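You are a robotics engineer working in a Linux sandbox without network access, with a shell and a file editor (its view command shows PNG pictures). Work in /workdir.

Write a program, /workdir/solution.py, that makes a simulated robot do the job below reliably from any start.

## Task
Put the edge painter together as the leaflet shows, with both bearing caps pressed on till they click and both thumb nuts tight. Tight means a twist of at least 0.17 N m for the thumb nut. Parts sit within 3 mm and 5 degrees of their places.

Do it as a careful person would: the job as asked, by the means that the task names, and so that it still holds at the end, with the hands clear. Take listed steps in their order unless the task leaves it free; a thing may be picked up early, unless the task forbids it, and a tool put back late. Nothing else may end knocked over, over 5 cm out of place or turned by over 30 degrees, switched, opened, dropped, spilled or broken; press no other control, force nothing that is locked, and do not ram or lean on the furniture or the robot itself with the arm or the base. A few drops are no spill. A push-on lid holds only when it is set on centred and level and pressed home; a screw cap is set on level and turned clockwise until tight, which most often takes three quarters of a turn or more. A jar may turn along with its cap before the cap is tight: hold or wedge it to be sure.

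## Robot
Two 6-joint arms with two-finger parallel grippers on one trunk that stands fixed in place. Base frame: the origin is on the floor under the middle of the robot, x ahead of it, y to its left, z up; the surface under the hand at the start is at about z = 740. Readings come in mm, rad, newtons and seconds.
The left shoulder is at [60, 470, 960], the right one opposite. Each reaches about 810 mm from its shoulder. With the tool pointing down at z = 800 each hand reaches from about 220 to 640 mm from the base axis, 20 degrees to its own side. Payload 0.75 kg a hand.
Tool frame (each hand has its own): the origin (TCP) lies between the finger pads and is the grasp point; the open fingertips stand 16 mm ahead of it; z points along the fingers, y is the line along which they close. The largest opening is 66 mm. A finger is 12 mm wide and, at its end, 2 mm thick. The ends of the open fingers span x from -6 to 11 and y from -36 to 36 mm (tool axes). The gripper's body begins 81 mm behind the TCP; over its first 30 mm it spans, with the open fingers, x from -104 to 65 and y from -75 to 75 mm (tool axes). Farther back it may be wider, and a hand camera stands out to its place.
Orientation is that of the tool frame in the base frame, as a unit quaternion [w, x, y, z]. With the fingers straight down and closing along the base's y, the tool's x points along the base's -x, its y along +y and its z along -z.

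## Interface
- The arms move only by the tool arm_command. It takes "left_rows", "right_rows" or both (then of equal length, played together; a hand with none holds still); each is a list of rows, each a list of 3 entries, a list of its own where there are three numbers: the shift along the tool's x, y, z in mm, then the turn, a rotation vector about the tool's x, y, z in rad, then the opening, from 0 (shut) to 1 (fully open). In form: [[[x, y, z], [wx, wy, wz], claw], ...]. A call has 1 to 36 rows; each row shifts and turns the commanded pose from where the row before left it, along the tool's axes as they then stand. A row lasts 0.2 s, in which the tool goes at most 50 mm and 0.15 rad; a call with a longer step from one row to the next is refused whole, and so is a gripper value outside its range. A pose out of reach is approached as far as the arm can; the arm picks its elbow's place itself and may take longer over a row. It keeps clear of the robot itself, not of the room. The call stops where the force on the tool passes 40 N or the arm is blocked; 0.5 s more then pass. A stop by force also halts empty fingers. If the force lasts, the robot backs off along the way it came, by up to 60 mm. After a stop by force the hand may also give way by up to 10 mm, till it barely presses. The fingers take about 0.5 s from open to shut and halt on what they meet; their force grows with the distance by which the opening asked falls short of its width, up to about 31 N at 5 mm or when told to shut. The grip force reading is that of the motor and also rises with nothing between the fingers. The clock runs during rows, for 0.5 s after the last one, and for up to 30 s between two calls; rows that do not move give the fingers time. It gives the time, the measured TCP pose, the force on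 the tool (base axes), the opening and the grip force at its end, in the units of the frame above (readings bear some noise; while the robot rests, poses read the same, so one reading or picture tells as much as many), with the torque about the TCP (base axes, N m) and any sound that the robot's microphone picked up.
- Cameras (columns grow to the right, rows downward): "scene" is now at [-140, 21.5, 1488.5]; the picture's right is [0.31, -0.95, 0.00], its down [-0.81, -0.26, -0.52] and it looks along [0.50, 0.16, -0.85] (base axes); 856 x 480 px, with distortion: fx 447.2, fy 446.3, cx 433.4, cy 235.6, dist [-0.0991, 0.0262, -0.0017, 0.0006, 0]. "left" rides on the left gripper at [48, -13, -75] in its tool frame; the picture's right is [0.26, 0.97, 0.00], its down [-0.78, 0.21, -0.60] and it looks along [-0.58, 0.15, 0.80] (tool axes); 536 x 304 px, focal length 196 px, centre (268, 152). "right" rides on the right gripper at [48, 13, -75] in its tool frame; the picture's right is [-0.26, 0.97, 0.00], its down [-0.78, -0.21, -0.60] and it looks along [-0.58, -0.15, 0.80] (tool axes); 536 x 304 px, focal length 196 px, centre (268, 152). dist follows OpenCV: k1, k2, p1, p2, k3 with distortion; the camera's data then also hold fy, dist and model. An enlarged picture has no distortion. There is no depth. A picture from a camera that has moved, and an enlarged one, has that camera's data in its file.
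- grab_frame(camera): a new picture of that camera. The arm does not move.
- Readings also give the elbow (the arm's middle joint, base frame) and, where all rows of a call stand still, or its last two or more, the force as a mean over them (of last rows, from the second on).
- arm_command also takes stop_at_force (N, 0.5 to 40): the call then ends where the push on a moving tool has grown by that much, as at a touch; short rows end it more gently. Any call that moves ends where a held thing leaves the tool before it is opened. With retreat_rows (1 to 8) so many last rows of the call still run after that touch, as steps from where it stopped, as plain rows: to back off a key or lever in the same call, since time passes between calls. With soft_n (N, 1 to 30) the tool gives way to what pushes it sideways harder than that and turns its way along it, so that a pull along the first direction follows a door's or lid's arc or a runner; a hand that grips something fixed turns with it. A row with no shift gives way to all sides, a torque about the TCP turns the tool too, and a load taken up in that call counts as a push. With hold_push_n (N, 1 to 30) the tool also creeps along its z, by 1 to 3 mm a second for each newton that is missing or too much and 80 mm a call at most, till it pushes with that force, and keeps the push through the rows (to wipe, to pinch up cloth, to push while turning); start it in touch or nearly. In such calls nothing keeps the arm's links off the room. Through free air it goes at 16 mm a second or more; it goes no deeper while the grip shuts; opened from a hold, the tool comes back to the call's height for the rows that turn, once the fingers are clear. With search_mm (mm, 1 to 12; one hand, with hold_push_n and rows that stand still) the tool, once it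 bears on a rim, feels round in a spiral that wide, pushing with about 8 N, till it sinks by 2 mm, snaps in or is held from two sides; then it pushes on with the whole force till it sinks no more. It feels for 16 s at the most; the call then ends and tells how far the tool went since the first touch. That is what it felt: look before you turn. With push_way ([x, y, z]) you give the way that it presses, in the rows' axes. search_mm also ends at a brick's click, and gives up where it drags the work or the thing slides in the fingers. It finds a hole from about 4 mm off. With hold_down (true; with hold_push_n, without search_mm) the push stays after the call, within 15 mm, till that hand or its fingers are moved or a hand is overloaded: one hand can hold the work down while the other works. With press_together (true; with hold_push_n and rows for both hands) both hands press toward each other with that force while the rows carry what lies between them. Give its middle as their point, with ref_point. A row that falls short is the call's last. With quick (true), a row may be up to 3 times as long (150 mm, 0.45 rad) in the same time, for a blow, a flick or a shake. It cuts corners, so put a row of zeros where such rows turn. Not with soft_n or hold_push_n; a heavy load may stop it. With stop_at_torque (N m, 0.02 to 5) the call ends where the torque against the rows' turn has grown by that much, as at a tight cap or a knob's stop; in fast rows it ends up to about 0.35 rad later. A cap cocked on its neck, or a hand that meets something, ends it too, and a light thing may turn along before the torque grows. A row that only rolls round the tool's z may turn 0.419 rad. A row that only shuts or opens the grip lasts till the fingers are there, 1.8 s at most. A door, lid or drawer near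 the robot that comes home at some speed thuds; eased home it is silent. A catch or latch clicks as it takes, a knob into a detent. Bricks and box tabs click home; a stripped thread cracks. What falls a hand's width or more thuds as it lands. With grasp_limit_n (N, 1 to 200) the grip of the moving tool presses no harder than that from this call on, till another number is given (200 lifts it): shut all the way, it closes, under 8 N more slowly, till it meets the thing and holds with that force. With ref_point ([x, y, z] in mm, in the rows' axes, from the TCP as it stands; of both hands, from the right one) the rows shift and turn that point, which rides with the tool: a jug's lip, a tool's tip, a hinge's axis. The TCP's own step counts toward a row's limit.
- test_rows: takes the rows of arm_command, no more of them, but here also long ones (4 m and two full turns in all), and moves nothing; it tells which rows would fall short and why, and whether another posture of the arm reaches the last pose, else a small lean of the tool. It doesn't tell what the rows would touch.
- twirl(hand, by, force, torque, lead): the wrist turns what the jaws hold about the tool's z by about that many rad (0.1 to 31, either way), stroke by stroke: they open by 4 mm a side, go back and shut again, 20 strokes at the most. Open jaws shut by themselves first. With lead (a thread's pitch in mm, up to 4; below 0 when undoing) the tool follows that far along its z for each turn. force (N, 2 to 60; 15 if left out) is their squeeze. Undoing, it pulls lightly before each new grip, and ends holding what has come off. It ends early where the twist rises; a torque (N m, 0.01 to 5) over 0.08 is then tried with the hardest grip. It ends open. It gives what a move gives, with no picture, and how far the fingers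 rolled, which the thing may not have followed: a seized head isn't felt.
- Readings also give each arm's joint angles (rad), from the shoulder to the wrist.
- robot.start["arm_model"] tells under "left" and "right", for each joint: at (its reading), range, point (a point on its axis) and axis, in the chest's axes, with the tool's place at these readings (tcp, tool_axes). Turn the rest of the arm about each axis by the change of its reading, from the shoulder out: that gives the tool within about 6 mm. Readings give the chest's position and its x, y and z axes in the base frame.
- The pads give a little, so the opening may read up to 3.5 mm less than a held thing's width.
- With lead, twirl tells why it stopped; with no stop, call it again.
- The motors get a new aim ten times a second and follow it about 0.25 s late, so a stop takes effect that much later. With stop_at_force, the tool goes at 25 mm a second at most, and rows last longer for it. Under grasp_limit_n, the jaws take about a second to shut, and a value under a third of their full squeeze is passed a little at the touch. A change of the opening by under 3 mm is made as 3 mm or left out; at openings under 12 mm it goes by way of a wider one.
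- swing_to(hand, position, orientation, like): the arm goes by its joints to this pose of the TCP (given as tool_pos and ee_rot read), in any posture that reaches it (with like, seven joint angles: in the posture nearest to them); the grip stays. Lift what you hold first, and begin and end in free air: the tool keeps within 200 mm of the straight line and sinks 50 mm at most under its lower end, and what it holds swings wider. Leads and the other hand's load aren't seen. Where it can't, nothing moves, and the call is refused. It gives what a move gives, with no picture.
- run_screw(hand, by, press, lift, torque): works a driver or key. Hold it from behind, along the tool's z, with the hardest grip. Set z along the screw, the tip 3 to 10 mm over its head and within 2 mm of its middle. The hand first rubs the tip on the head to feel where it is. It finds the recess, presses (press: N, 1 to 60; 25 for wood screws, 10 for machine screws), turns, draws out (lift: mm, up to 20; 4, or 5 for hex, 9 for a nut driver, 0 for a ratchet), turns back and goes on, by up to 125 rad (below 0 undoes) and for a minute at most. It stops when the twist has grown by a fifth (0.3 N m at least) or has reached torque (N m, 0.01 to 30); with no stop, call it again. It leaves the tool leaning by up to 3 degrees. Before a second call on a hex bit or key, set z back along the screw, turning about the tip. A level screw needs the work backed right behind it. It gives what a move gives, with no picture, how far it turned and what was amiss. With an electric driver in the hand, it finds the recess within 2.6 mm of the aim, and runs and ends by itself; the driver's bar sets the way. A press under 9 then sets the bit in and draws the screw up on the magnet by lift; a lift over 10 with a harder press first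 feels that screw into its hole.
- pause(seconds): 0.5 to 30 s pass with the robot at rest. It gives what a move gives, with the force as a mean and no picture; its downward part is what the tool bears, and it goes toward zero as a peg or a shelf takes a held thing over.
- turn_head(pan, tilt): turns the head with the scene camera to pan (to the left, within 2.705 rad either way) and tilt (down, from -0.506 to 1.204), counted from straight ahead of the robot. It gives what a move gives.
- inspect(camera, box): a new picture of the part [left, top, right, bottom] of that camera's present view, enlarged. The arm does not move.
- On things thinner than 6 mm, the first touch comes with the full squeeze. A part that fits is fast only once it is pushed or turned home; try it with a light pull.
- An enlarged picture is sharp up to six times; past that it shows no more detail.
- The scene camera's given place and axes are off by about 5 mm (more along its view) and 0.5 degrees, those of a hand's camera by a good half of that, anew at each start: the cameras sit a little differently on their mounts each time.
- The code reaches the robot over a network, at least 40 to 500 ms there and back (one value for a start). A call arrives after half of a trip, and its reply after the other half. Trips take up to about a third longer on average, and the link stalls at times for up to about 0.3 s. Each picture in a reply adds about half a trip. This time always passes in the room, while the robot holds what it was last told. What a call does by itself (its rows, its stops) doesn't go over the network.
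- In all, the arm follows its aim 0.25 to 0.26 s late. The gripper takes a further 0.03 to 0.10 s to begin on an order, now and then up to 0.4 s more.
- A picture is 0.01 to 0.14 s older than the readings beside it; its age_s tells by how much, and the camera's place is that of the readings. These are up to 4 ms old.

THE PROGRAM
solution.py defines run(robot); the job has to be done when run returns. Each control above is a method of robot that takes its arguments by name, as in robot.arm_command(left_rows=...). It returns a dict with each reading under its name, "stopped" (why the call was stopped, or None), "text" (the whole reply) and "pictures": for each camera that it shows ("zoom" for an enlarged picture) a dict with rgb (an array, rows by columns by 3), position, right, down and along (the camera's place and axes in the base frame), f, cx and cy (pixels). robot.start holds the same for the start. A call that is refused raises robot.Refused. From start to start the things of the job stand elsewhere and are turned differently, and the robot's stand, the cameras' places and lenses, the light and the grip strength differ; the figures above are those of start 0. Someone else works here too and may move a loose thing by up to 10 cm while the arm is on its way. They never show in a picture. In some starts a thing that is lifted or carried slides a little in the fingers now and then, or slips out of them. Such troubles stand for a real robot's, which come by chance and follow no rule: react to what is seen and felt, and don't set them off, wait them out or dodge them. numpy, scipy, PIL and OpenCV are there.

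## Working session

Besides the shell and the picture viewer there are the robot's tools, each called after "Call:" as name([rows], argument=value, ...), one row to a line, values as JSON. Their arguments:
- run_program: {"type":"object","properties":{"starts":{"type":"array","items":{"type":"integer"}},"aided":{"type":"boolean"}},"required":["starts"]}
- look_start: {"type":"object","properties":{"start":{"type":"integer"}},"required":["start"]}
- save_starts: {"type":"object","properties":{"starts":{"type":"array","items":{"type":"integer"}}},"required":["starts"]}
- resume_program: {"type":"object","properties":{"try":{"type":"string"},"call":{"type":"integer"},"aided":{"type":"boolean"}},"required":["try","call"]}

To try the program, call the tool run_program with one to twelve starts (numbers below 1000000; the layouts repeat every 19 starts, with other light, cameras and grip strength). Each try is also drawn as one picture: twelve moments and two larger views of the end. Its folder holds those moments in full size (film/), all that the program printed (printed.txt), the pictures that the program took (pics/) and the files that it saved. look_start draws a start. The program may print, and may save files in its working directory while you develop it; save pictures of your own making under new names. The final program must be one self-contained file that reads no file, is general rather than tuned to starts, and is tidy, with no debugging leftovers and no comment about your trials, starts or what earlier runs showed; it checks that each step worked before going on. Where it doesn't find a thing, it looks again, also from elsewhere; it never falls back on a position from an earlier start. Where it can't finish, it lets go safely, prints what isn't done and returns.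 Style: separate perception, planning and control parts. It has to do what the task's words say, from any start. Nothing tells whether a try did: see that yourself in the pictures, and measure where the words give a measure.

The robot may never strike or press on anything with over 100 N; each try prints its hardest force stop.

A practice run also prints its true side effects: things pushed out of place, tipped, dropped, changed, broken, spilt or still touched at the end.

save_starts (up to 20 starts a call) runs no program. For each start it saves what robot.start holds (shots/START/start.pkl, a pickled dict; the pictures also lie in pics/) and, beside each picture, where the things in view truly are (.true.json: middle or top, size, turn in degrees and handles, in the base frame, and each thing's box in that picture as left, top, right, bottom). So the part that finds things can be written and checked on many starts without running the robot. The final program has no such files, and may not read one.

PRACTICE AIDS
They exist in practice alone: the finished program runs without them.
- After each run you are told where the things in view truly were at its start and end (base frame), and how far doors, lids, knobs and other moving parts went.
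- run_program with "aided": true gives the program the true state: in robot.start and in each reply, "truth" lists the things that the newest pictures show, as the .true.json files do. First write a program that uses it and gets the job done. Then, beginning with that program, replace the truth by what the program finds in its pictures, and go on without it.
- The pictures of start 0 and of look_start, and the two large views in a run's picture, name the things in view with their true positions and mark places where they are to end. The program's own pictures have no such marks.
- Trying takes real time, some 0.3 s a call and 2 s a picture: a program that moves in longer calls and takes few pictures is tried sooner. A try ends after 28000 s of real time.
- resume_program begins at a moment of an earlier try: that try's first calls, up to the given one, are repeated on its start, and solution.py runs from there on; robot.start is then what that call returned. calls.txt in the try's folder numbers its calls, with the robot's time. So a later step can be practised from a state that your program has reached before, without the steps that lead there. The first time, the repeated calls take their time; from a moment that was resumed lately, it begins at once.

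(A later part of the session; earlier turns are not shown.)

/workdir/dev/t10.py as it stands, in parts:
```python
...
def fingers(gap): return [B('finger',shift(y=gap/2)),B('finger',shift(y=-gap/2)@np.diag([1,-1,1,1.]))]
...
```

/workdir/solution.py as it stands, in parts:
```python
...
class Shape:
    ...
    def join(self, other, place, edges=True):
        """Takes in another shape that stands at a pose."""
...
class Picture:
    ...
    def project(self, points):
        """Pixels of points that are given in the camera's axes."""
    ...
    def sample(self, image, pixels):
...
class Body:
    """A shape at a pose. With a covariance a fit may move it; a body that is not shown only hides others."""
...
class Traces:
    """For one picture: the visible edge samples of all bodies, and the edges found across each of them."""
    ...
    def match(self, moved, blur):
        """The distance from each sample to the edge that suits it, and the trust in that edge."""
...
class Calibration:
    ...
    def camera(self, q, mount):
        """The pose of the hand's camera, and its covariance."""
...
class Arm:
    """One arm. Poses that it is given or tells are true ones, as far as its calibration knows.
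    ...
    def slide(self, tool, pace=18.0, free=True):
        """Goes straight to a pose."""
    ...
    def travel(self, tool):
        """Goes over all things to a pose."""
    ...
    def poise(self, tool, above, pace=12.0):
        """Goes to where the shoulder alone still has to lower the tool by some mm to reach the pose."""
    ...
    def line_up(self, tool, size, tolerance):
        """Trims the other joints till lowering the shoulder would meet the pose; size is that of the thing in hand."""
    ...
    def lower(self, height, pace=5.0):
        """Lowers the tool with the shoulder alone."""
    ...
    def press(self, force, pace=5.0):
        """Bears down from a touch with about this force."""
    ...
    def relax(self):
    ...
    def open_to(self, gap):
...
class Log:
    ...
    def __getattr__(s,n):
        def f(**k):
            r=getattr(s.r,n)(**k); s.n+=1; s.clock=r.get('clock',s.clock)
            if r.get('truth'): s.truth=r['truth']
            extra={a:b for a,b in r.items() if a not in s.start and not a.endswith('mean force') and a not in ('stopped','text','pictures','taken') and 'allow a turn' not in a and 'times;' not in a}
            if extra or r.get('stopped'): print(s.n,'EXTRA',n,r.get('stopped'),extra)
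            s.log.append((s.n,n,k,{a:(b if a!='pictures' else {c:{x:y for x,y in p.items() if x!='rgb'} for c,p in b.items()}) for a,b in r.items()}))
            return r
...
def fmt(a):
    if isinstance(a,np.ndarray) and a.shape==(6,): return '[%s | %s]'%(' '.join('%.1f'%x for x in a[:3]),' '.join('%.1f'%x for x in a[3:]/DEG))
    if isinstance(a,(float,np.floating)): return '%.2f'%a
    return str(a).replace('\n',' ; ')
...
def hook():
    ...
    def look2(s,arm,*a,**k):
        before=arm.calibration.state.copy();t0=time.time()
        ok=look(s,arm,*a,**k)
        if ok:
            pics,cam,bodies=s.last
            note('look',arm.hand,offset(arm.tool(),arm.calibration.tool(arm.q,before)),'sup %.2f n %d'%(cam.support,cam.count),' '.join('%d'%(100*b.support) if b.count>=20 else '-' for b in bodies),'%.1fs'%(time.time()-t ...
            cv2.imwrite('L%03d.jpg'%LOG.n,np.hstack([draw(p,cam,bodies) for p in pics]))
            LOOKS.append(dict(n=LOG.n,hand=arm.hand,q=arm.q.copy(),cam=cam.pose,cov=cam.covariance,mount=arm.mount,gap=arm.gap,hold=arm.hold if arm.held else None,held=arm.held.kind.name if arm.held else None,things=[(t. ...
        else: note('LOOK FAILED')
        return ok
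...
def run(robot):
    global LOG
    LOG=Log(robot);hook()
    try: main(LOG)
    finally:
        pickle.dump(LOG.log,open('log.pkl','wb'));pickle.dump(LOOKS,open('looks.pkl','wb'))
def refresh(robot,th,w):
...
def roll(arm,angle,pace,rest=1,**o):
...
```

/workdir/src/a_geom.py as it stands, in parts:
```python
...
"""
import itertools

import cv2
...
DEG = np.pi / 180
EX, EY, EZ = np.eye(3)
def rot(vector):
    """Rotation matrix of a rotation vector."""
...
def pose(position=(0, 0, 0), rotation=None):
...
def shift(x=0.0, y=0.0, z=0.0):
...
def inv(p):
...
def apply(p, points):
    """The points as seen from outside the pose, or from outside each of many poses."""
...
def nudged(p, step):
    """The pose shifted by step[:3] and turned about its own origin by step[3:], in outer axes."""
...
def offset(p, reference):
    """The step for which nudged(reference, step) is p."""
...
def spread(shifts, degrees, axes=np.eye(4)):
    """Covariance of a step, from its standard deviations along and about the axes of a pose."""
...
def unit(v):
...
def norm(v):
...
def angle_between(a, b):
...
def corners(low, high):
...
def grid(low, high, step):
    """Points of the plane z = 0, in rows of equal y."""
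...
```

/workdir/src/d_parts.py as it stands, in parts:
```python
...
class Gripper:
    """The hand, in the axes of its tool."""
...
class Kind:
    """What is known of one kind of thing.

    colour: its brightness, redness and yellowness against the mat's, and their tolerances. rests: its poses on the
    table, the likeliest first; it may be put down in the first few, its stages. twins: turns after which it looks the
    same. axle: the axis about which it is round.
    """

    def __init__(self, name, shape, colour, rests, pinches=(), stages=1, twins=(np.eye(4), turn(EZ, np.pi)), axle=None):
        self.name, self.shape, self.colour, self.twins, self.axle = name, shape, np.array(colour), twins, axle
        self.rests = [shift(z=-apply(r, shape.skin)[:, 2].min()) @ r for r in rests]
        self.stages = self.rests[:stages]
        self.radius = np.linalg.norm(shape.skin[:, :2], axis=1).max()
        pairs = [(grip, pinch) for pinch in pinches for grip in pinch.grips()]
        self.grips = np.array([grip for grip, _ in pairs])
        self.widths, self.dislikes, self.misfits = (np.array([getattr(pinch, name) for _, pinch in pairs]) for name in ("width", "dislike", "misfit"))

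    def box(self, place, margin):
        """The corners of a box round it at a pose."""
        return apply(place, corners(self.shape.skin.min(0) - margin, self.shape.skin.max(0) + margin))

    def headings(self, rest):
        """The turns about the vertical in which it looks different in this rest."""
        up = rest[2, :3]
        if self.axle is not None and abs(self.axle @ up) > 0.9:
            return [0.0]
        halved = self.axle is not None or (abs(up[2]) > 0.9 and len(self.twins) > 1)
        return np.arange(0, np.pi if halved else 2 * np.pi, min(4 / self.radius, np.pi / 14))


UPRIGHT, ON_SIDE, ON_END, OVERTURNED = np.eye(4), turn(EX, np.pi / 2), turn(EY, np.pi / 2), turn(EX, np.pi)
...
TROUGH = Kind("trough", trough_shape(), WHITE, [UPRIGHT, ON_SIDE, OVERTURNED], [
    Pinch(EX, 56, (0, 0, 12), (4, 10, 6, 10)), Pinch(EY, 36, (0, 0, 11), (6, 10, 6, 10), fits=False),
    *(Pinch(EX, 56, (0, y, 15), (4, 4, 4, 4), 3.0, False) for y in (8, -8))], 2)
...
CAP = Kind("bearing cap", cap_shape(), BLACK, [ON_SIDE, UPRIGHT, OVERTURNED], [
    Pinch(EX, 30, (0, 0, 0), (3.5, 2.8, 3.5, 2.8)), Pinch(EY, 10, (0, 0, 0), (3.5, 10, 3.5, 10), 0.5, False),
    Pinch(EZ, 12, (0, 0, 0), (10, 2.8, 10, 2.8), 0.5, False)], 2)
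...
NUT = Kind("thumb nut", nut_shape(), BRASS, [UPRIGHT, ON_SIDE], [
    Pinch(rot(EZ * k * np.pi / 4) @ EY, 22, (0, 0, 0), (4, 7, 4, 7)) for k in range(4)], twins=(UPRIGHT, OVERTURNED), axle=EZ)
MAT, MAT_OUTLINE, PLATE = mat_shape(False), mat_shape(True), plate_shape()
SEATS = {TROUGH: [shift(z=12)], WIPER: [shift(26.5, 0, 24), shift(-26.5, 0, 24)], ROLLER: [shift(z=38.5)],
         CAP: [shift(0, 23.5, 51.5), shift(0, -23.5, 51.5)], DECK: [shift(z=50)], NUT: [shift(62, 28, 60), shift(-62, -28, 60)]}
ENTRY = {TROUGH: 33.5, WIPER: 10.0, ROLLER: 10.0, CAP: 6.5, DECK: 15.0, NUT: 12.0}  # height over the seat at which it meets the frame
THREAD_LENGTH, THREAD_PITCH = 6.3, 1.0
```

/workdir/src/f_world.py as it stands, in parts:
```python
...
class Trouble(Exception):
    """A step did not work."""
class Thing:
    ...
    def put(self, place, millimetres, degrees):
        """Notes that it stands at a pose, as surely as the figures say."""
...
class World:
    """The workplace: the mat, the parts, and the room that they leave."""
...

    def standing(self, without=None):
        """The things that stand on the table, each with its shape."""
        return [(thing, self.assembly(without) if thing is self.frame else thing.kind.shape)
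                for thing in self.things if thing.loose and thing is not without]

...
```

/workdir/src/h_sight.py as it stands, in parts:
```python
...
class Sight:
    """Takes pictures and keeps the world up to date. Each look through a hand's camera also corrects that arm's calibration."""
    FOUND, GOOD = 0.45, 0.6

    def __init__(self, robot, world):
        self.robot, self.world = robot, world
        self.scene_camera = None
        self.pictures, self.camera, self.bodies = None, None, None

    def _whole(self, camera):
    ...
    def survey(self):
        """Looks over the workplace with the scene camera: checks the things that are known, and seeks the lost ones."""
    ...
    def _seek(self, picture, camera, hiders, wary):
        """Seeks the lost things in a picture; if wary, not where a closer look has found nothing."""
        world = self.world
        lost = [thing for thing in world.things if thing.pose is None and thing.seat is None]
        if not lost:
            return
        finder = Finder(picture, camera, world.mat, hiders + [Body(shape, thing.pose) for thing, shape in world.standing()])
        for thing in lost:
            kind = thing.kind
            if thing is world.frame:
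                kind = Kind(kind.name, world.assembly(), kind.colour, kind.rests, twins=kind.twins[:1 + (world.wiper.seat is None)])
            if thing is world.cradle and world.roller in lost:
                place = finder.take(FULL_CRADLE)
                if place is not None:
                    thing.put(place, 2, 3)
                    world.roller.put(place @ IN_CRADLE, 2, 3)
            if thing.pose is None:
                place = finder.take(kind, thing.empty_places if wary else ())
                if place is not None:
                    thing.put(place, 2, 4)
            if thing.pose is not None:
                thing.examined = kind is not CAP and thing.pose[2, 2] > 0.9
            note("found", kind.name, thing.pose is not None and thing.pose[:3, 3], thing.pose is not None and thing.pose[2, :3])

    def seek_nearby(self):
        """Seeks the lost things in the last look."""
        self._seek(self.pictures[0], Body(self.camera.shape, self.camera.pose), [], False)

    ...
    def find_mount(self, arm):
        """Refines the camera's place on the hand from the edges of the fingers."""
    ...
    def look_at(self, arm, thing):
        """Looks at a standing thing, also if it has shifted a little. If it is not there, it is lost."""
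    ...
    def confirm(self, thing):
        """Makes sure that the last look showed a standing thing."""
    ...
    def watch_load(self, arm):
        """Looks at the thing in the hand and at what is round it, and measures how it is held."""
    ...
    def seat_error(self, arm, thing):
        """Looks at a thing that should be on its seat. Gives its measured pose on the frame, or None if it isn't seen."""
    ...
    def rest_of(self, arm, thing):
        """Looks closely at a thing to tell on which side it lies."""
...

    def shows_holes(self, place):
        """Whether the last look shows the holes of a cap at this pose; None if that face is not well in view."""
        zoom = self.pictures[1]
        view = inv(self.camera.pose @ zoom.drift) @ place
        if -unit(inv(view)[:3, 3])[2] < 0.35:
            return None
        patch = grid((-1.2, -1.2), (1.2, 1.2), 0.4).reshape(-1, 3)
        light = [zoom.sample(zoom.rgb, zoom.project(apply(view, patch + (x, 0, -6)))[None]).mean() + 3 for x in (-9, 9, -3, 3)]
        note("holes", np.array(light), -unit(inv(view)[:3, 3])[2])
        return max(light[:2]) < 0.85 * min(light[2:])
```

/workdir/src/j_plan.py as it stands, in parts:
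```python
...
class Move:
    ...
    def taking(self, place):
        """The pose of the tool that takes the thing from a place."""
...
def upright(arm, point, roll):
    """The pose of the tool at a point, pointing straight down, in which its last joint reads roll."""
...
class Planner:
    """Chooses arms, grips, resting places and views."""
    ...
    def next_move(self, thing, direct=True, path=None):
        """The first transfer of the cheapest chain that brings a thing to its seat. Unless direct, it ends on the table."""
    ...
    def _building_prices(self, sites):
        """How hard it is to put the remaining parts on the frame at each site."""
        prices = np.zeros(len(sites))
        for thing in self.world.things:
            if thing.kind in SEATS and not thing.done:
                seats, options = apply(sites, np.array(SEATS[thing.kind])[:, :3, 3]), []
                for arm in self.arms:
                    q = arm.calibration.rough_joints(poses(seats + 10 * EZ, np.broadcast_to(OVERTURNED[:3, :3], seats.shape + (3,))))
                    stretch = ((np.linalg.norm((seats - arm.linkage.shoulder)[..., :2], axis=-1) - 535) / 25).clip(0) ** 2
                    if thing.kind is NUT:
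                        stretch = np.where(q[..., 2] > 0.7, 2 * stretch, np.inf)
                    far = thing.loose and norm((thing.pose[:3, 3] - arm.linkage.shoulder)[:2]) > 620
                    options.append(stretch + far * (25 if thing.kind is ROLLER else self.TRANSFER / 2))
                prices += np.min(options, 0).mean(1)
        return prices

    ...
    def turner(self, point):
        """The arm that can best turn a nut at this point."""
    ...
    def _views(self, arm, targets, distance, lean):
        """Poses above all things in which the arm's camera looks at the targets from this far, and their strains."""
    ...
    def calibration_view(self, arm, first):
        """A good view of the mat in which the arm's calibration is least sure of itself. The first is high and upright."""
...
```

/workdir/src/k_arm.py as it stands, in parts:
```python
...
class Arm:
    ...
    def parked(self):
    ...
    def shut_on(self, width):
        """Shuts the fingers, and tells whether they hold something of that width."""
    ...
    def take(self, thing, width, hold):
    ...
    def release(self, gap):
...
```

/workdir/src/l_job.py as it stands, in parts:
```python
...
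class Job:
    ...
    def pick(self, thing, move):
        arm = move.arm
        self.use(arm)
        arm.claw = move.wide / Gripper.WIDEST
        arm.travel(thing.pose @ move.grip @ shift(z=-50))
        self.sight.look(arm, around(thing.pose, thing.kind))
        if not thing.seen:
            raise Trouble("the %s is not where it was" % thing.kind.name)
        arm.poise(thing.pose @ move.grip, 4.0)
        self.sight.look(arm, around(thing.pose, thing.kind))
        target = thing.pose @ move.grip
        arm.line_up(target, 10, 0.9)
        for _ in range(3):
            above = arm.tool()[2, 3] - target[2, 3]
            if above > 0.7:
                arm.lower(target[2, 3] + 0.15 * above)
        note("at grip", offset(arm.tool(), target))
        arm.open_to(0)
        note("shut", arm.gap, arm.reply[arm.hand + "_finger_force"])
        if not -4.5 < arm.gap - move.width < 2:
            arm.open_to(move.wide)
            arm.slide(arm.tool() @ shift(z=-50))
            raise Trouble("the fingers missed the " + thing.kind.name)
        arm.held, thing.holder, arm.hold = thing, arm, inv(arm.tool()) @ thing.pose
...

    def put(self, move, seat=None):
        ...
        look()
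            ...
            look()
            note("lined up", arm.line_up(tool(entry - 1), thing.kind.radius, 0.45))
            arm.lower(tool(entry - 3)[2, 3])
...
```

```bash
cd /workdir && rm src/l_job.py && python3 - <<'E'
s=open('src/h_sight.py').read()
a=s.index("    def shows_holes(")
s=s[:a]+'''    def hole_shade(self, place):
        """How bright the holes of a cap at this pose are against their face in the last look; None if that is not in view."""
        zoom = self.pictures[1]
        view = inv(self.camera.pose @ zoom.drift) @ place
        if -unit(inv(view)[:3, 3])[2] < 0.35:
            return None
        patch = grid((-1.2, -1.2), (1.2, 1.2), 0.4).reshape(-1, 3)
        light = [zoom.sample(zoom.rgb, zoom.project(apply(view, patch + (x, 0, -6)))[None]).mean() + 3 for x in (-9, 9, -3, 3)]
        note("holes", np.array(light), -unit(inv(view)[:3, 3])[2], max(light[:2]) / min(light[2:]))
        return max(light[:2]) / min(light[2:])
'''
s=s.replace('''        self._seek(self.pictures[0], Body(self.camera.shape, self.camera.pose), [], False)''','''        for picture in self.pictures[::-1]:
            self._seek(picture, Body(self.camera.shape, self.camera.pose), [], False)''')
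s=s.replace('''        lost = [thing for thing in world.things if thing.pose is None and thing.seat is None]
''','''        lost = world.lost()
''')
open('src/h_sight.py','w').write(s)
s=open('src/f_world.py').read()
s=s.replace('''    def standing(self, without=None):''','''    def lost(self):
        return [thing for thing in self.things if thing.pose is None and thing.seat is None]

    def standing(self, without=None):''')
open('src/f_world.py','w').write(s)
E
cat > src/l_skills.py <<'E'


# ======================================================================== control: skills

class Skills:
    """What the hands can do. One arm works at a time, while the other is parked."""
    SEATED = 2.6  # the height over its seat above which a part has not gone in
    HOLE_SHADE = 0.85
    STROKE, NUT_GAP, NUT_DEPTH, TIGHT = 5.3, 31.0, 4.5, 0.34

    def __init__(self, robot, world):
        self.world = world
        self.arms = [Arm(robot, world, hand) for hand in ("left", "right")]
        self.sight, self.planner = Sight(robot, world), Planner(world, self.arms)

    def park(self, but=None):
        for arm in self.arms:
            if arm is not but:
                arm.park()

    def _go(self, arm, tool, gap=None):
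        self.park(but=arm)
        if arm.load is None:
            arm.claw = (gap or Gripper.WIDEST) / Gripper.WIDEST
        arm.travel(tool)

    def withdraw(self):
        """Backs the arms out of whatever they were doing. What they carry stays in the fingers."""
        for arm in self.arms:
            if arm.aim is not None and not arm.parked:
                if arm.load is None and arm.gap > 5:
                    arm.open_to(arm.gap + 5)
                with contextlib.suppress(Trouble):
                    arm.slide(arm.tool() @ shift(z=-30) if arm.load is None else shift(z=30) @ arm.tool(), free=False)

    def calibrate(self, arm):
        """Finds the camera's place on the hand, and from a few views of the mat how the arm truly stands."""
        for count in range(4):
            self._go(arm, self.planner.calibration_view(arm, count == 0))
            for gap in (30, Gripper.WIDEST) * (count < 2):
                arm.open_to(gap)
                self.sight.find_mount(arm)
            self.sight.look(arm, apply(arm.tool() @ arm.mount, corners((-60, -40, 200), (60, 40, 200))))
        arm.calibrated = True

    def _view(self, thing, point, distance, facing=EZ):
        """Brings a free hand's camera to look at a point; gives its arm, or None if no hand gets there."""
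        arm, tool, _ = self.planner.view(thing, point, distance, facing)
        if arm:
            self._go(arm, tool)
        return arm

    def sweep(self):
        """Searches the workplace with the hands' cameras till no thing is lost."""
        for y, x in itertools.product((0, -140, 140, -280, 260), (-160, -20, 120)):
            point = apply(self.world.mat, (x, y, 0))
            arm = self.world.lost() and self._view(None, point, 260)
            if arm:
                with contextlib.suppress(Trouble):
                    self.sight.look(arm, point + corners((-70, -70, 0), (70, 70, 0)))
                    self.sight.seek_nearby()

    def examine(self, thing):
        """Makes sure on which side a thing lies, and which way a cap's holes face."""
        point, sides = thing.pose[:3, 3], [unit(side * thing.pose[:3, 2] + 0.3 * EZ) for side in (1, -1)]
        facing = min(sides, key=lambda side: self.planner.view(thing, point, 200, side)[2]) if thing.kind is CAP else EZ
        arm = self._view(thing, point, 200, facing)
        if arm is None:
            raise Trouble("no camera gets a view of the " + thing.kind.name)
        self.sight.rest_of(arm, thing)
        if thing.kind is CAP:
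            flips = [UPRIGHT, OVERTURNED]
            shades = [self.sight.hole_shade(thing.pose @ flip) for flip in flips]
            for k, flip in enumerate(flips):
                face = -(thing.pose @ flip)[:3, 2]
                if shades[k] is None and (shades[1 - k] or 1) > self.HOLE_SHADE and face[2] > -0.5:
                    self.sight.look_at(self._view(thing, point, 200, unit(face + 0.3 * EZ)) or arm, thing)
                    shades[k] = self.sight.hole_shade(thing.pose @ flip)
            thing.pose = thing.pose @ flips[np.argmin([shade or self.HOLE_SHADE for shade in shades])]
        thing.examined = True

    def _take_hold(self, move):
        arm, thing = move.arm, move.thing
        self._go(arm, move.taking(thing.pose) @ shift(z=-50), move.wide)
        self.sight.look_at(arm, thing)
        arm.poise(move.taking(thing.pose), 4.0)
        self.sight.look_at(arm, thing)
        target, planned = move.taking(thing.pose), inv(move.grip)
        arm.line_up(target, 10, 0.9)
        arm.lower(target[2, 3])
        note("at grip", thing.kind.name, offset(arm.tool(), target))
        if not arm.shut_on(move.width):
            raise Trouble("the fingers missed the " + thing.kind.name)
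        miss = offset(inv(arm.tool()) @ target @ planned, planned)
        arm.take(thing, move.width, nudged(planned, miss * (1, 0, 1, 0, 1, 0)))
        arm.heard = ""

    def _let_go(self, move):
        move.arm.release(move.narrow)
        move.arm.slide(move.arm.tool() @ shift(z=-35))

    def transfer(self, move):
        """Takes a thing, unless it is in the hand already, and brings it to the move's goal."""
        arm = move.arm
        if arm.load is None:
            self._take_hold(move)
            self.sight.watch_load(arm)
            arm.slide(shift(z=35) @ arm.tool(), free=False)
        if move.seat is None:
            self._set_down(move)
        else:
            self._insert(move)

    def _set_down(self, move):
        arm, thing = move.arm, move.thing
        self._go(arm, shift(z=22) @ move.goal @ inv(arm.hold))
        with contextlib.suppress(Trouble):
            self.sight.watch_load(arm)
        if arm.load is None:
            raise Trouble("the %s is gone from the fingers" % thing.kind.name)
        target = move.goal @ inv(arm.hold)
        arm.poise(target, 4.0)
        arm.line_up(target, 10, 1.5)
        arm.lower(target[2, 3] - 1.2)
        note("release", offset(arm.tool(), target))
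        thing.put(move.goal, 2, 2)
        self._let_go(move)
        self.sight.look_at(arm, thing)
        note("put down", offset(thing.pose, move.goal))

    def drag(self, move):
        """Slides the frame over the table, since it is too heavy to lift."""
        arm, frame = move.arm, move.thing
        self._take_hold(move)
        try:
            arm.drag(move.goal @ arm.hold_inverse if False else move.goal @ inv(frame.pose) @ arm.tool())
            arm.relax()
        finally:
            step = offset(arm.tool() @ arm.hold, frame.pose)
            frame.put(nudged(frame.pose, step * (1, 1, 0, 0, 0, 1)), 2, 2)
            self._let_go(move)
        self.sight.look_at(arm, frame)
        note("dragged", offset(frame.pose, move.goal))

    def _insert(self, move):
        """Lines the thing in hand up with its seat and lowers it home; tries again from wherever it catches."""
        arm, thing, frame = move.arm, move.thing, self.world.frame
        level, end = ENTRY[thing.kind], REST_HEIGHT.get(thing.kind, 0.0)

        def tool(height):
            return shift(z=height) @ frame.pose @ move.seat @ inv(arm.hold)

        def height():
            return arm.tool()[2, 3] - tool(0)[2, 3]

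        def watch():
            self.sight.watch_load(arm)
            self.sight.confirm(frame)

        self._go(arm, tool(level + 22))
        watch()
        for attempt in range(5):
            aside = pose(0.7 * (attempt > 1) * rot(EZ * 2.1 * attempt)[0])
            arm.poise(tool(level - 1), 5.0)
            watch()
            note("lined up", arm.line_up(aside @ tool(level - 1), thing.kind.radius, 0.45))
            if arm.lower(tool(level - 4)[2, 3]) < self.SEATED:
                note("entered", offset(arm.tool(), tool(level - 4)))
                arm.slide(tool(end - 1.5), 5.0, False)
                arm.press(4)
            level = height()
            note("down", thing.kind.name, offset(arm.tool(), tool(end)))
            if level < end + self.SEATED and (thing.kind is not CAP or self._click(arm, height)):
                break
            level = np.clip(level, end + 4, ENTRY[thing.kind])
        else:
            raise Trouble("the %s does not go into its place" % thing.kind.name)
        arm.relax()
        thing.seat = shift(z=end * (thing.kind is NUT)) @ move.seat
        self._let_go(move)

    @staticmethod
    def _click(arm, height):
        """Presses the cap in hand harder and harder till it clicks."""
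        for force in (18, 26, 34):
            if "snap" not in arm.heard:
                arm.press(force)
                note("pressed", force, height(), arm.heard)
        return "snap" in arm.heard

    def check_seat(self, thing):
        """Looks whether a thing sits on its seat, also from elsewhere. If it does not, it counts as loose or lost."""
        frame, arm = self.world.frame, next((arm for arm in self.arms if not arm.parked), None)
        for side in range(3):
            if side or arm is None:
                arm = self._view(frame, (frame.pose @ thing.seat)[:3, 3], 160, unit(EZ + rot(EZ * 2.1 * side)[0] * 0.6))
            place = arm and self.sight.seat_error(arm, thing)
            if place is not None and thing.kind.sits(place, thing.seat):
                if thing.kind is TROUGH:
                    thing.seat = shift(np.clip(place[0, 3], -1, 1) - thing.seat[0, 3]) @ thing.seat
                return
        thing.seat, thing.done = None, False
        thing.pose, thing.covariance = None if place is None else frame.pose @ place, spread(1.5, 2.5)
        raise Trouble("the %s does not sit in its place" % thing.kind.name)

    def _over_nut(self, arm, nut, aside, roll):
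        """The pose in which the upright hand holds a nut, aside of its TCP, with its last joint at the reading roll."""
        centre = (self.world.frame.pose @ nut.seat)[:3, 3]
        return upright(arm, centre + (Gripper.TIP[2] - self.NUT_DEPTH) * EZ, roll) @ shift(-aside)

    def _grip_nut(self, arm, nut, aside, roll):
        """Turns the open hand back, measures the nut's height and takes hold of it anew. Gives that height over its seat."""
        side, home = arm.linkage.side, SEATS[NUT][0][2, 3]
        arm.open_to(self.NUT_GAP)
        arm.roll(side * (arm.q[5] - roll), pace=0.4, rest=1)
        place = self.sight.seat_error(arm, nut)
        if place is not None:
            nut.seat = shift(z=np.clip(place[2, 3], home, home + THREAD_LENGTH + 1) - nut.seat[2, 3]) @ nut.seat
        target = self._over_nut(arm, nut, aside, roll)
        if not -1.5 < arm.tool()[2, 3] - target[2, 3] < 5:
            arm.poise(target, 3.0)
        arm.line_up(target, 8, 0.9)
        if arm.tool()[2, 3] > target[2, 3] + 1:
            arm.lower(target[2, 3])
        arm.relax()
        note("at nut", offset(arm.tool(), target), nut.seat[2, 3] - home)
        if not arm.shut_on(NUT.widths[0]):
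            raise Trouble("the fingers missed the thumb nut on its stud")
        return nut.seat[2, 3] - home

    def _tighten(self, arm, aside):
        """Turns the nut in the fingers in small steps, and tells whether the twist has become high enough."""
        twists = [0.0] * 3
        for step in range(40):
            arm.roll(0.05, aside, rest=1)
            twists.append(arm.twist)
            if np.mean(twists[-3:]) > self.TIGHT or (step > 12 and np.mean(twists[-6:]) < 0.12):
                break
        note("twists", np.array(twists[3:]), arm.gap)
        return np.convolve(twists, np.ones(4) / 4).max() > 0.26

    def screw(self, nut):
        """Runs a nut down its stud stroke by stroke, and tightens it."""
        arm = self.planner.turner((self.world.frame.pose @ nut.seat)[:3, 3])
        start, resists = arm.linkage.side * self.STROKE / 2, False
        above = self._over_nut(arm, nut, 2.0, start)
        self._go(arm, shift(z=25) @ above, self.NUT_GAP)
        self.sight.look_at(arm, self.world.frame)
        arm.poise(self._over_nut(arm, nut, 2.0, start), 3.0)
        for _ in range(14):
            height = self._grip_nut(arm, nut, 3.5 if resists else 2.0, start)
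            if resists and self._tighten(arm, 3.5):
                break
            resists = not resists and arm.roll(self.STROKE, 2.0, stop_at_torque=0.15)
            note("stroke", resists, arm.q[5], arm.twist, arm.gap)
            nut.seat = shift(z=-min(height, 0.0 if resists else THREAD_PITCH * self.STROKE / (2 * np.pi))) @ nut.seat
        else:
            raise Trouble("the thumb nut does not get tight")
        arm.open_to(self.NUT_GAP)
        arm.slide(arm.tool() @ shift(z=-30))
        if height > 2:
            raise Trouble("the thumb nut jams above the deck")
E
sed -i 's/move.goal @ arm.hold_inverse if False else //' src/l_skills.py
cat > src/m_job.py <<'E'


# ======================================================================== the job

class Job:
    """The leaflet's steps in their order. After any trouble the arms back out, and the step begins anew with a look round."""
    HEAD_POSES = ((0.0, 0.85), (0.15, 0.95), (-0.15, 0.75))
    PATIENCE = 8

    def __init__(self, robot):
        self.robot, self.world = robot, World()
        self.skills = Skills(robot, self.world)
        self.sight, self.planner = self.skills.sight, self.skills.planner
        world = self.world
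        self.parts = [world.trough, world.wiper, world.roller, *world.caps, world.deck, *world.nuts]
        self.head_poses = itertools.cycle(self.HEAD_POSES)

    def _persist(self, step, thing):
        """Repeats a step till it has worked."""
        while True:
            try:
                return step(thing)
            except Trouble as trouble:
                thing.failures += 1
                print("Trying again:", trouble)
                note("TROUBLE", trouble)
                if thing.failures >= self.PATIENCE:
                    raise
                with contextlib.suppress(Trouble):
                    self.skills.withdraw()

    def _look_round(self, needed):
        """Brings the world up to date, and makes sure that the needed things are found."""
        self.skills.park()
        if self.world.mat is None:
            pan, tilt = next(self.head_poses)
            self.robot.turn_head(pan=pan, tilt=tilt)
        self.sight.survey()
        for arm in self.skills.arms:
            if not arm.calibrated:
                self.skills.calibrate(arm)
        if any(thing in needed for thing in self.world.lost()):
            self.skills.sweep()
        for thing in self.world.lost():
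            if thing in needed:
                raise Trouble("the %s is nowhere to be seen" % thing.kind.name)

    def _bring_frame(self):
        """Clears the frame's way and drags it to where the arms can build on it."""
        for _ in range(8):
            move, path, in_way = self.planner.drag()
            if move is None:
                return
            if not in_way:
                self.skills.drag(move)
            elif in_way[0].examined:
                self.skills.transfer(self.planner.next_move(in_way[0], False, path))
            else:
                self.skills.examine(in_way[0])

    def _prepare(self, frame):
        self._look_round(self.world.things if frame.failures < 2 else [frame])
        self._bring_frame()

    def _install(self, thing):
        self._look_round([self.world.frame, thing])
        if thing.held:
            self.skills.transfer(self.planner.next_move(thing, direct=thing.failures % 2 == 1))
        for _ in range(6):
            if thing.seat is None:
                if not thing.examined:
                    self.skills.examine(thing)
                self.skills.transfer(self.planner.next_move(thing))
        if thing.seat is None:
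            raise Trouble("the %s does not get to its place" % thing.kind.name)
        self.skills.check_seat(thing)
        if thing.kind is NUT:
            self.skills.screw(thing)
        thing.done = True

    def assemble(self):
        self._persist(self._prepare, self.world.frame)
        for thing in self.parts:
            self._persist(self._install, thing)

    def leave(self):
        """Puts down what a hand still holds, and takes the hands clear."""
        with contextlib.suppress(Trouble):
            self.skills.withdraw()
            for arm in self.skills.arms:
                if arm.load is not None:
                    self.skills.transfer(self.planner.next_move(arm.load, direct=False))
        with contextlib.suppress(Trouble):
            self.skills.park()


def run(robot):
    job = Job(robot)
    try:
        job.assemble()
    except Trouble as trouble:
        print("Giving up:", trouble)
    job.leave()
    missing = [thing.kind.name for thing in job.parts if not thing.done]
    print("Not done: " + ", ".join(missing) if missing else "The edge painter is put together.")
E
python3 - <<'E'
s=open('/workdir/src/a_geom.py').read()
s=s.replace("import itertools\n","import contextlib\nimport itertools\n")
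open('/workdir/src/a_geom.py','w').write(s)
s=open('/workdir/src/d_parts.py').read()
s=s.replace("THREAD_LENGTH, THREAD_PITCH = 6.3, 1.0\n","THREAD_LENGTH, THREAD_PITCH = 6.3, 1.0\nREST_HEIGHT = {CAP: 1.5, NUT: THREAD_LENGTH}  # height over the seat at which it rests till it is fastened\n")
s=s.replace('''    def headings(self, rest):''','''    def sits(self, place, seat):
        """Whether a measured pose is that of a seat, as nearly as a picture can tell."""
        miss = offset(place, seat)
        turned = norm(miss[3:]) if self.axle is None else angle_between(place[:3, :3] @ self.axle, seat[:3, :3] @ self.axle)
        return abs(miss[2]) < 2.2 and norm(miss[:2]) < 3 and turned < 5 * DEG

    def headings(self, rest):''')
open('/workdir/src/d_parts.py','w').write(s)
s=open('/workdir/src/j_plan.py').read()
s=s.replace('''        for arm in self.arms:
            tools, strains = self._views(arm, np.tile''','''        for arm in (arm for arm in self.arms if arm.load is None):
            tools, strains = self._views(arm, np.tile''')
open('/workdir/src/j_plan.py','w').write(s)
E
cat > dev/harness.py <<'E'
class Log:
    def __init__(s,robot): s.r=robot; s.log=[]; s.start=robot.start; s.n=0; s.Refused=robot.Refused; s.clock=0; s.truth=robot.start.get('truth')
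    def __getattr__(s,n):
        def f(**k):
            try: r=getattr(s.r,n)(**k)
            except s.Refused as e: s.n+=1;note('REFUSED',n,e);raise
            s.n+=1; s.clock=r.get('clock',s.clock)
            if r.get('truth'): s.truth=r['truth']
            extra={a:b for a,b in r.items() if a not in s.start and not a.endswith('mean force') and a not in ('stopped','text','pictures','taken','stops so far') and 'allow a turn' not in a and 'times;' not in a and not a.startswith('stopped in')}
            if extra or r.get('stopped'): note('EXTRA',n,r.get('stopped'),extra)
            s.log.append((s.n,n,k,{a:(b if a!='pictures' else {c:{x:y for x,y in p.items() if x!='rgb'} for c,p in b.items()}) for a,b in r.items()}))
            return r
        return f
LOG=None;LOOKS=[];NOTES=[]
def fmt(a):
    if isinstance(a,np.ndarray) and a.shape==(6,): return '[%s | %s]'%(' '.join('%.1f'%x for x in a[:3]),' '.join('%.1f'%x for x in a[3:]/DEG))
    if isinstance(a,(float,np.floating)): return '%.2f'%a
    return str(a).replace('\n',' ; ')
def note(*a): NOTES.append('%d %s'%(LOG.n,' '.join(fmt(x) for x in a)))
def draw(pic,cam,bodies):
    im=np.ascontiguousarray(np.clip(255*(pic.rgb[...,::-1].clip(0)/255)**0.7,0,255).astype('u1'))
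    t=Traces(pic,cam,bodies,4)
    if len(t.body):
        gap,tr=t.match(np.zeros(len(t.body)),0.9)
        for p,w in zip(t.pixels,tr):
            cv2.circle(im,tuple(int(v) for v in np.round(p*16)),12,(0,255,0) if w>0.4 else (0,0,255),-1,cv2.LINE_AA,4)
    return im
def hook():
    look,measure,transfer,drag=Sight.look,Sight._measure,Skills.transfer,Skills.drag
    def look2(s,arm,*a,**k):
        before=arm.calibration.state.copy();t0=time.time()
        rec=dict(hand=arm.hand,mount=arm.mount,gap=arm.gap,hold=arm.hold if arm.load else None,held=s.world.things.index(arm.load) if arm.load else None,things=[(t.kind.name,t.pose,t.covariance,t.seat,t.held) for t in s.world.things],mat=s.world.mat)
        try: look(s,arm,*a,**k)
        finally:
            cam=s.camera;bodies=[Body(MAT,s.world.mat)]+list(s.bodies.values())
            note('look',arm.hand,offset(arm.tool(),arm.calibration.tool(arm.q,before)),'sup %.2f n %d'%(cam.support,cam.count),' '.join('%s%d'%(t.kind.name.split()[-1][:2],100*b.support) for t,b in s.bodies.items() if b.count>=20),'%.1fs'%(time.time()-t0))
            cv2.imwrite('L%03d.jpg'%LOG.n,np.hstack([draw(p,cam,bodies) for p in s.pictures]))
            LOOKS.append(dict(rec,n=LOG.n,q=arm.q.copy(),cam=cam.pose,cov=cam.covariance))
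    def measure2(s,thing,body,camera,wide):
        b=measure(s,thing,body,camera,wide)
        rest=[Body(x.shape,x.pose) for t,x in s.bodies.items() if t is not thing]
        cv2.imwrite('L%03d.jpg'%LOG.n,np.hstack([draw(p,camera,[Body(MAT,s.world.mat),b]+rest) for p in s.pictures]))
        return b
    def describe(m):
        th=m.thing;t=m.taking(th.pose);g=m.goal@m.grip
        note('MOVE',th.kind.name,m.arm.hand,'w%d lean %d>%d skew %d'%(m.width,np.degrees(np.arccos(min(1,-t[2,2]))),np.degrees(np.arccos(min(1,-g[2,2]))),m.skew/DEG),th.pose[:2,3].round(),'->',m.goal[:2,3].round(),'seat' if m.seat is not None else '')
    def transfer2(s,m): describe(m);transfer(s,m)
    def drag2(s,m): describe(m);drag(s,m)
    Sight.look,Sight._measure,Skills.transfer,Skills.drag=look2,measure2,transfer2,drag2
main=run
def run(robot):
    global LOG
    LOG=Log(robot);hook();t0=time.time()
    try: main(LOG)
    except Exception:
        import traceback;note(traceback.format_exc());print(traceback.format_exc()[-700:])
    finally:
        print('calls',LOG.n,'clock %.0f real %.0f'%(LOG.clock,time.time()-t0))
        open('notes.txt','w').write('\n'.join(NOTES)+'\n')
        pickle.dump(LOG.log,open('log.pkl','wb'));pickle.dump(LOOKS,open('looks.pkl','wb'))
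E
./mk.sh && python3 -m pyflakes solution.py 2>/dev/null | head; wc solution.py
```

```text
  2147  14115 119383 solution.py
```

Call:
run_program(starts=[9], aided=true)

```text
start 9: the program ran to its end; ended at 2880 s after 2845 calls; force stops 0; side effects: none; picture: runs/020_start9/film.png
truly, at the start (base frame, mm): edge painter frame middle [530.0, 20.0, 772.0], turned -90.0 degrees; paint trough middle [611.0, 77.0, 751.0], turned -88.0 degrees; paint roller middle [560.0, 167.0, 764.0], turned -61.0 degrees; paint wiper middle [630.0, -89.0, 751.0], turned 17.0 degrees; guide deck middle [490.0, -169.0, 748.0], turned 96.0 degrees; bearing cap middle [343.0, -108.0, 745.0], turned 18.0 degrees; bearing cap middle [335.0, -200.0, 745.0], turned 106.0 degrees; thumb nut middle [354.0, -1.0, 747.0], turned 53.0 degrees; thumb nut middle [427.0, 73.0, 747.0], turned -30.0 degrees; knurled handle nut middle [365.0, 360.0, 748.0], turned -90.0 degrees; knurled handle nut middle [420.0, 360.0, 748.0], turned -90.0 degrees; case lid middle [490.0, -400.0, 767.0], turned 0.0 degrees; roller cradle middle [560.0, 167.0, 754.0], turned -61.0 degrees; oval turn lock middle [495.0, 345.0, 749.0], turned -90.0 degrees; rivet cap middle [365.0, 421.0, 745.0], turned -90.0 degrees; rivet cap middle [420.0, 421.0, 745.0], turned -90.0 degrees
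truly, at the end (base frame, mm): edge painter frame middle [379.0, 102.0, 772.0], turned -52.0 degrees; paint trough middle [379.0, 101.0, 763.0], turned -53.0 degrees; paint roller middle [378.0, 101.0, 779.0], turned 128.0 degrees; paint wiper middle [394.0, 80.0, 775.0], turned -53.0 degrees; guide deck middle [379.0, 101.0, 798.0], turned 127.0 degrees; bearing cap middle [360.0, 87.0, 792.0], turned 128.0 degrees; bearing cap middle [397.0, 116.0, 792.0], turned 128.0 degrees; thumb nut middle [354.0, -1.0, 747.0], turned 53.0 degrees; thumb nut middle [318.0, 134.0, 800.0], turned 90.0 degrees; rivet cap middle [365.0, 473.0, 745.0], turned -90.0 degrees; rivet cap middle [365.0, 421.0, 745.0], turned -90.0 degrees; rivet cap middle [365.0, 525.0, 745.0], turned -90.0 degrees; rivet cap middle [420.0, 473.0, 745.0], turned -90.0 degrees; rivet cap middle [420.0, 421.0, 745.0], turned -90.0 degrees; knurled handle nut middle [365.0, 360.0, 748.0], turned -90.0 degrees; rivet cap middle [420.0, 525.0, 745.0], turned -90.0 degrees
Trying again: the wiper does not go into its place
Trying again: the wiper does not go into its place
Trying again: the thumb nut does not get tight
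Trying again: the thumb nut does not get tight
Trying again: the thumb nut does not get tight
Trying again: the thumb nut does not get tight
Trying again: the thumb nut does not get tight
Trying again: the thumb nut does not get tight
Trying again: the thumb nut does not get tight
Trying again: the thumb nut does not get tight
Giving up: the thumb nut does not get tight
Not done: thumb nut, thumb nut
calls 2845 clock 2880 real 1479
```

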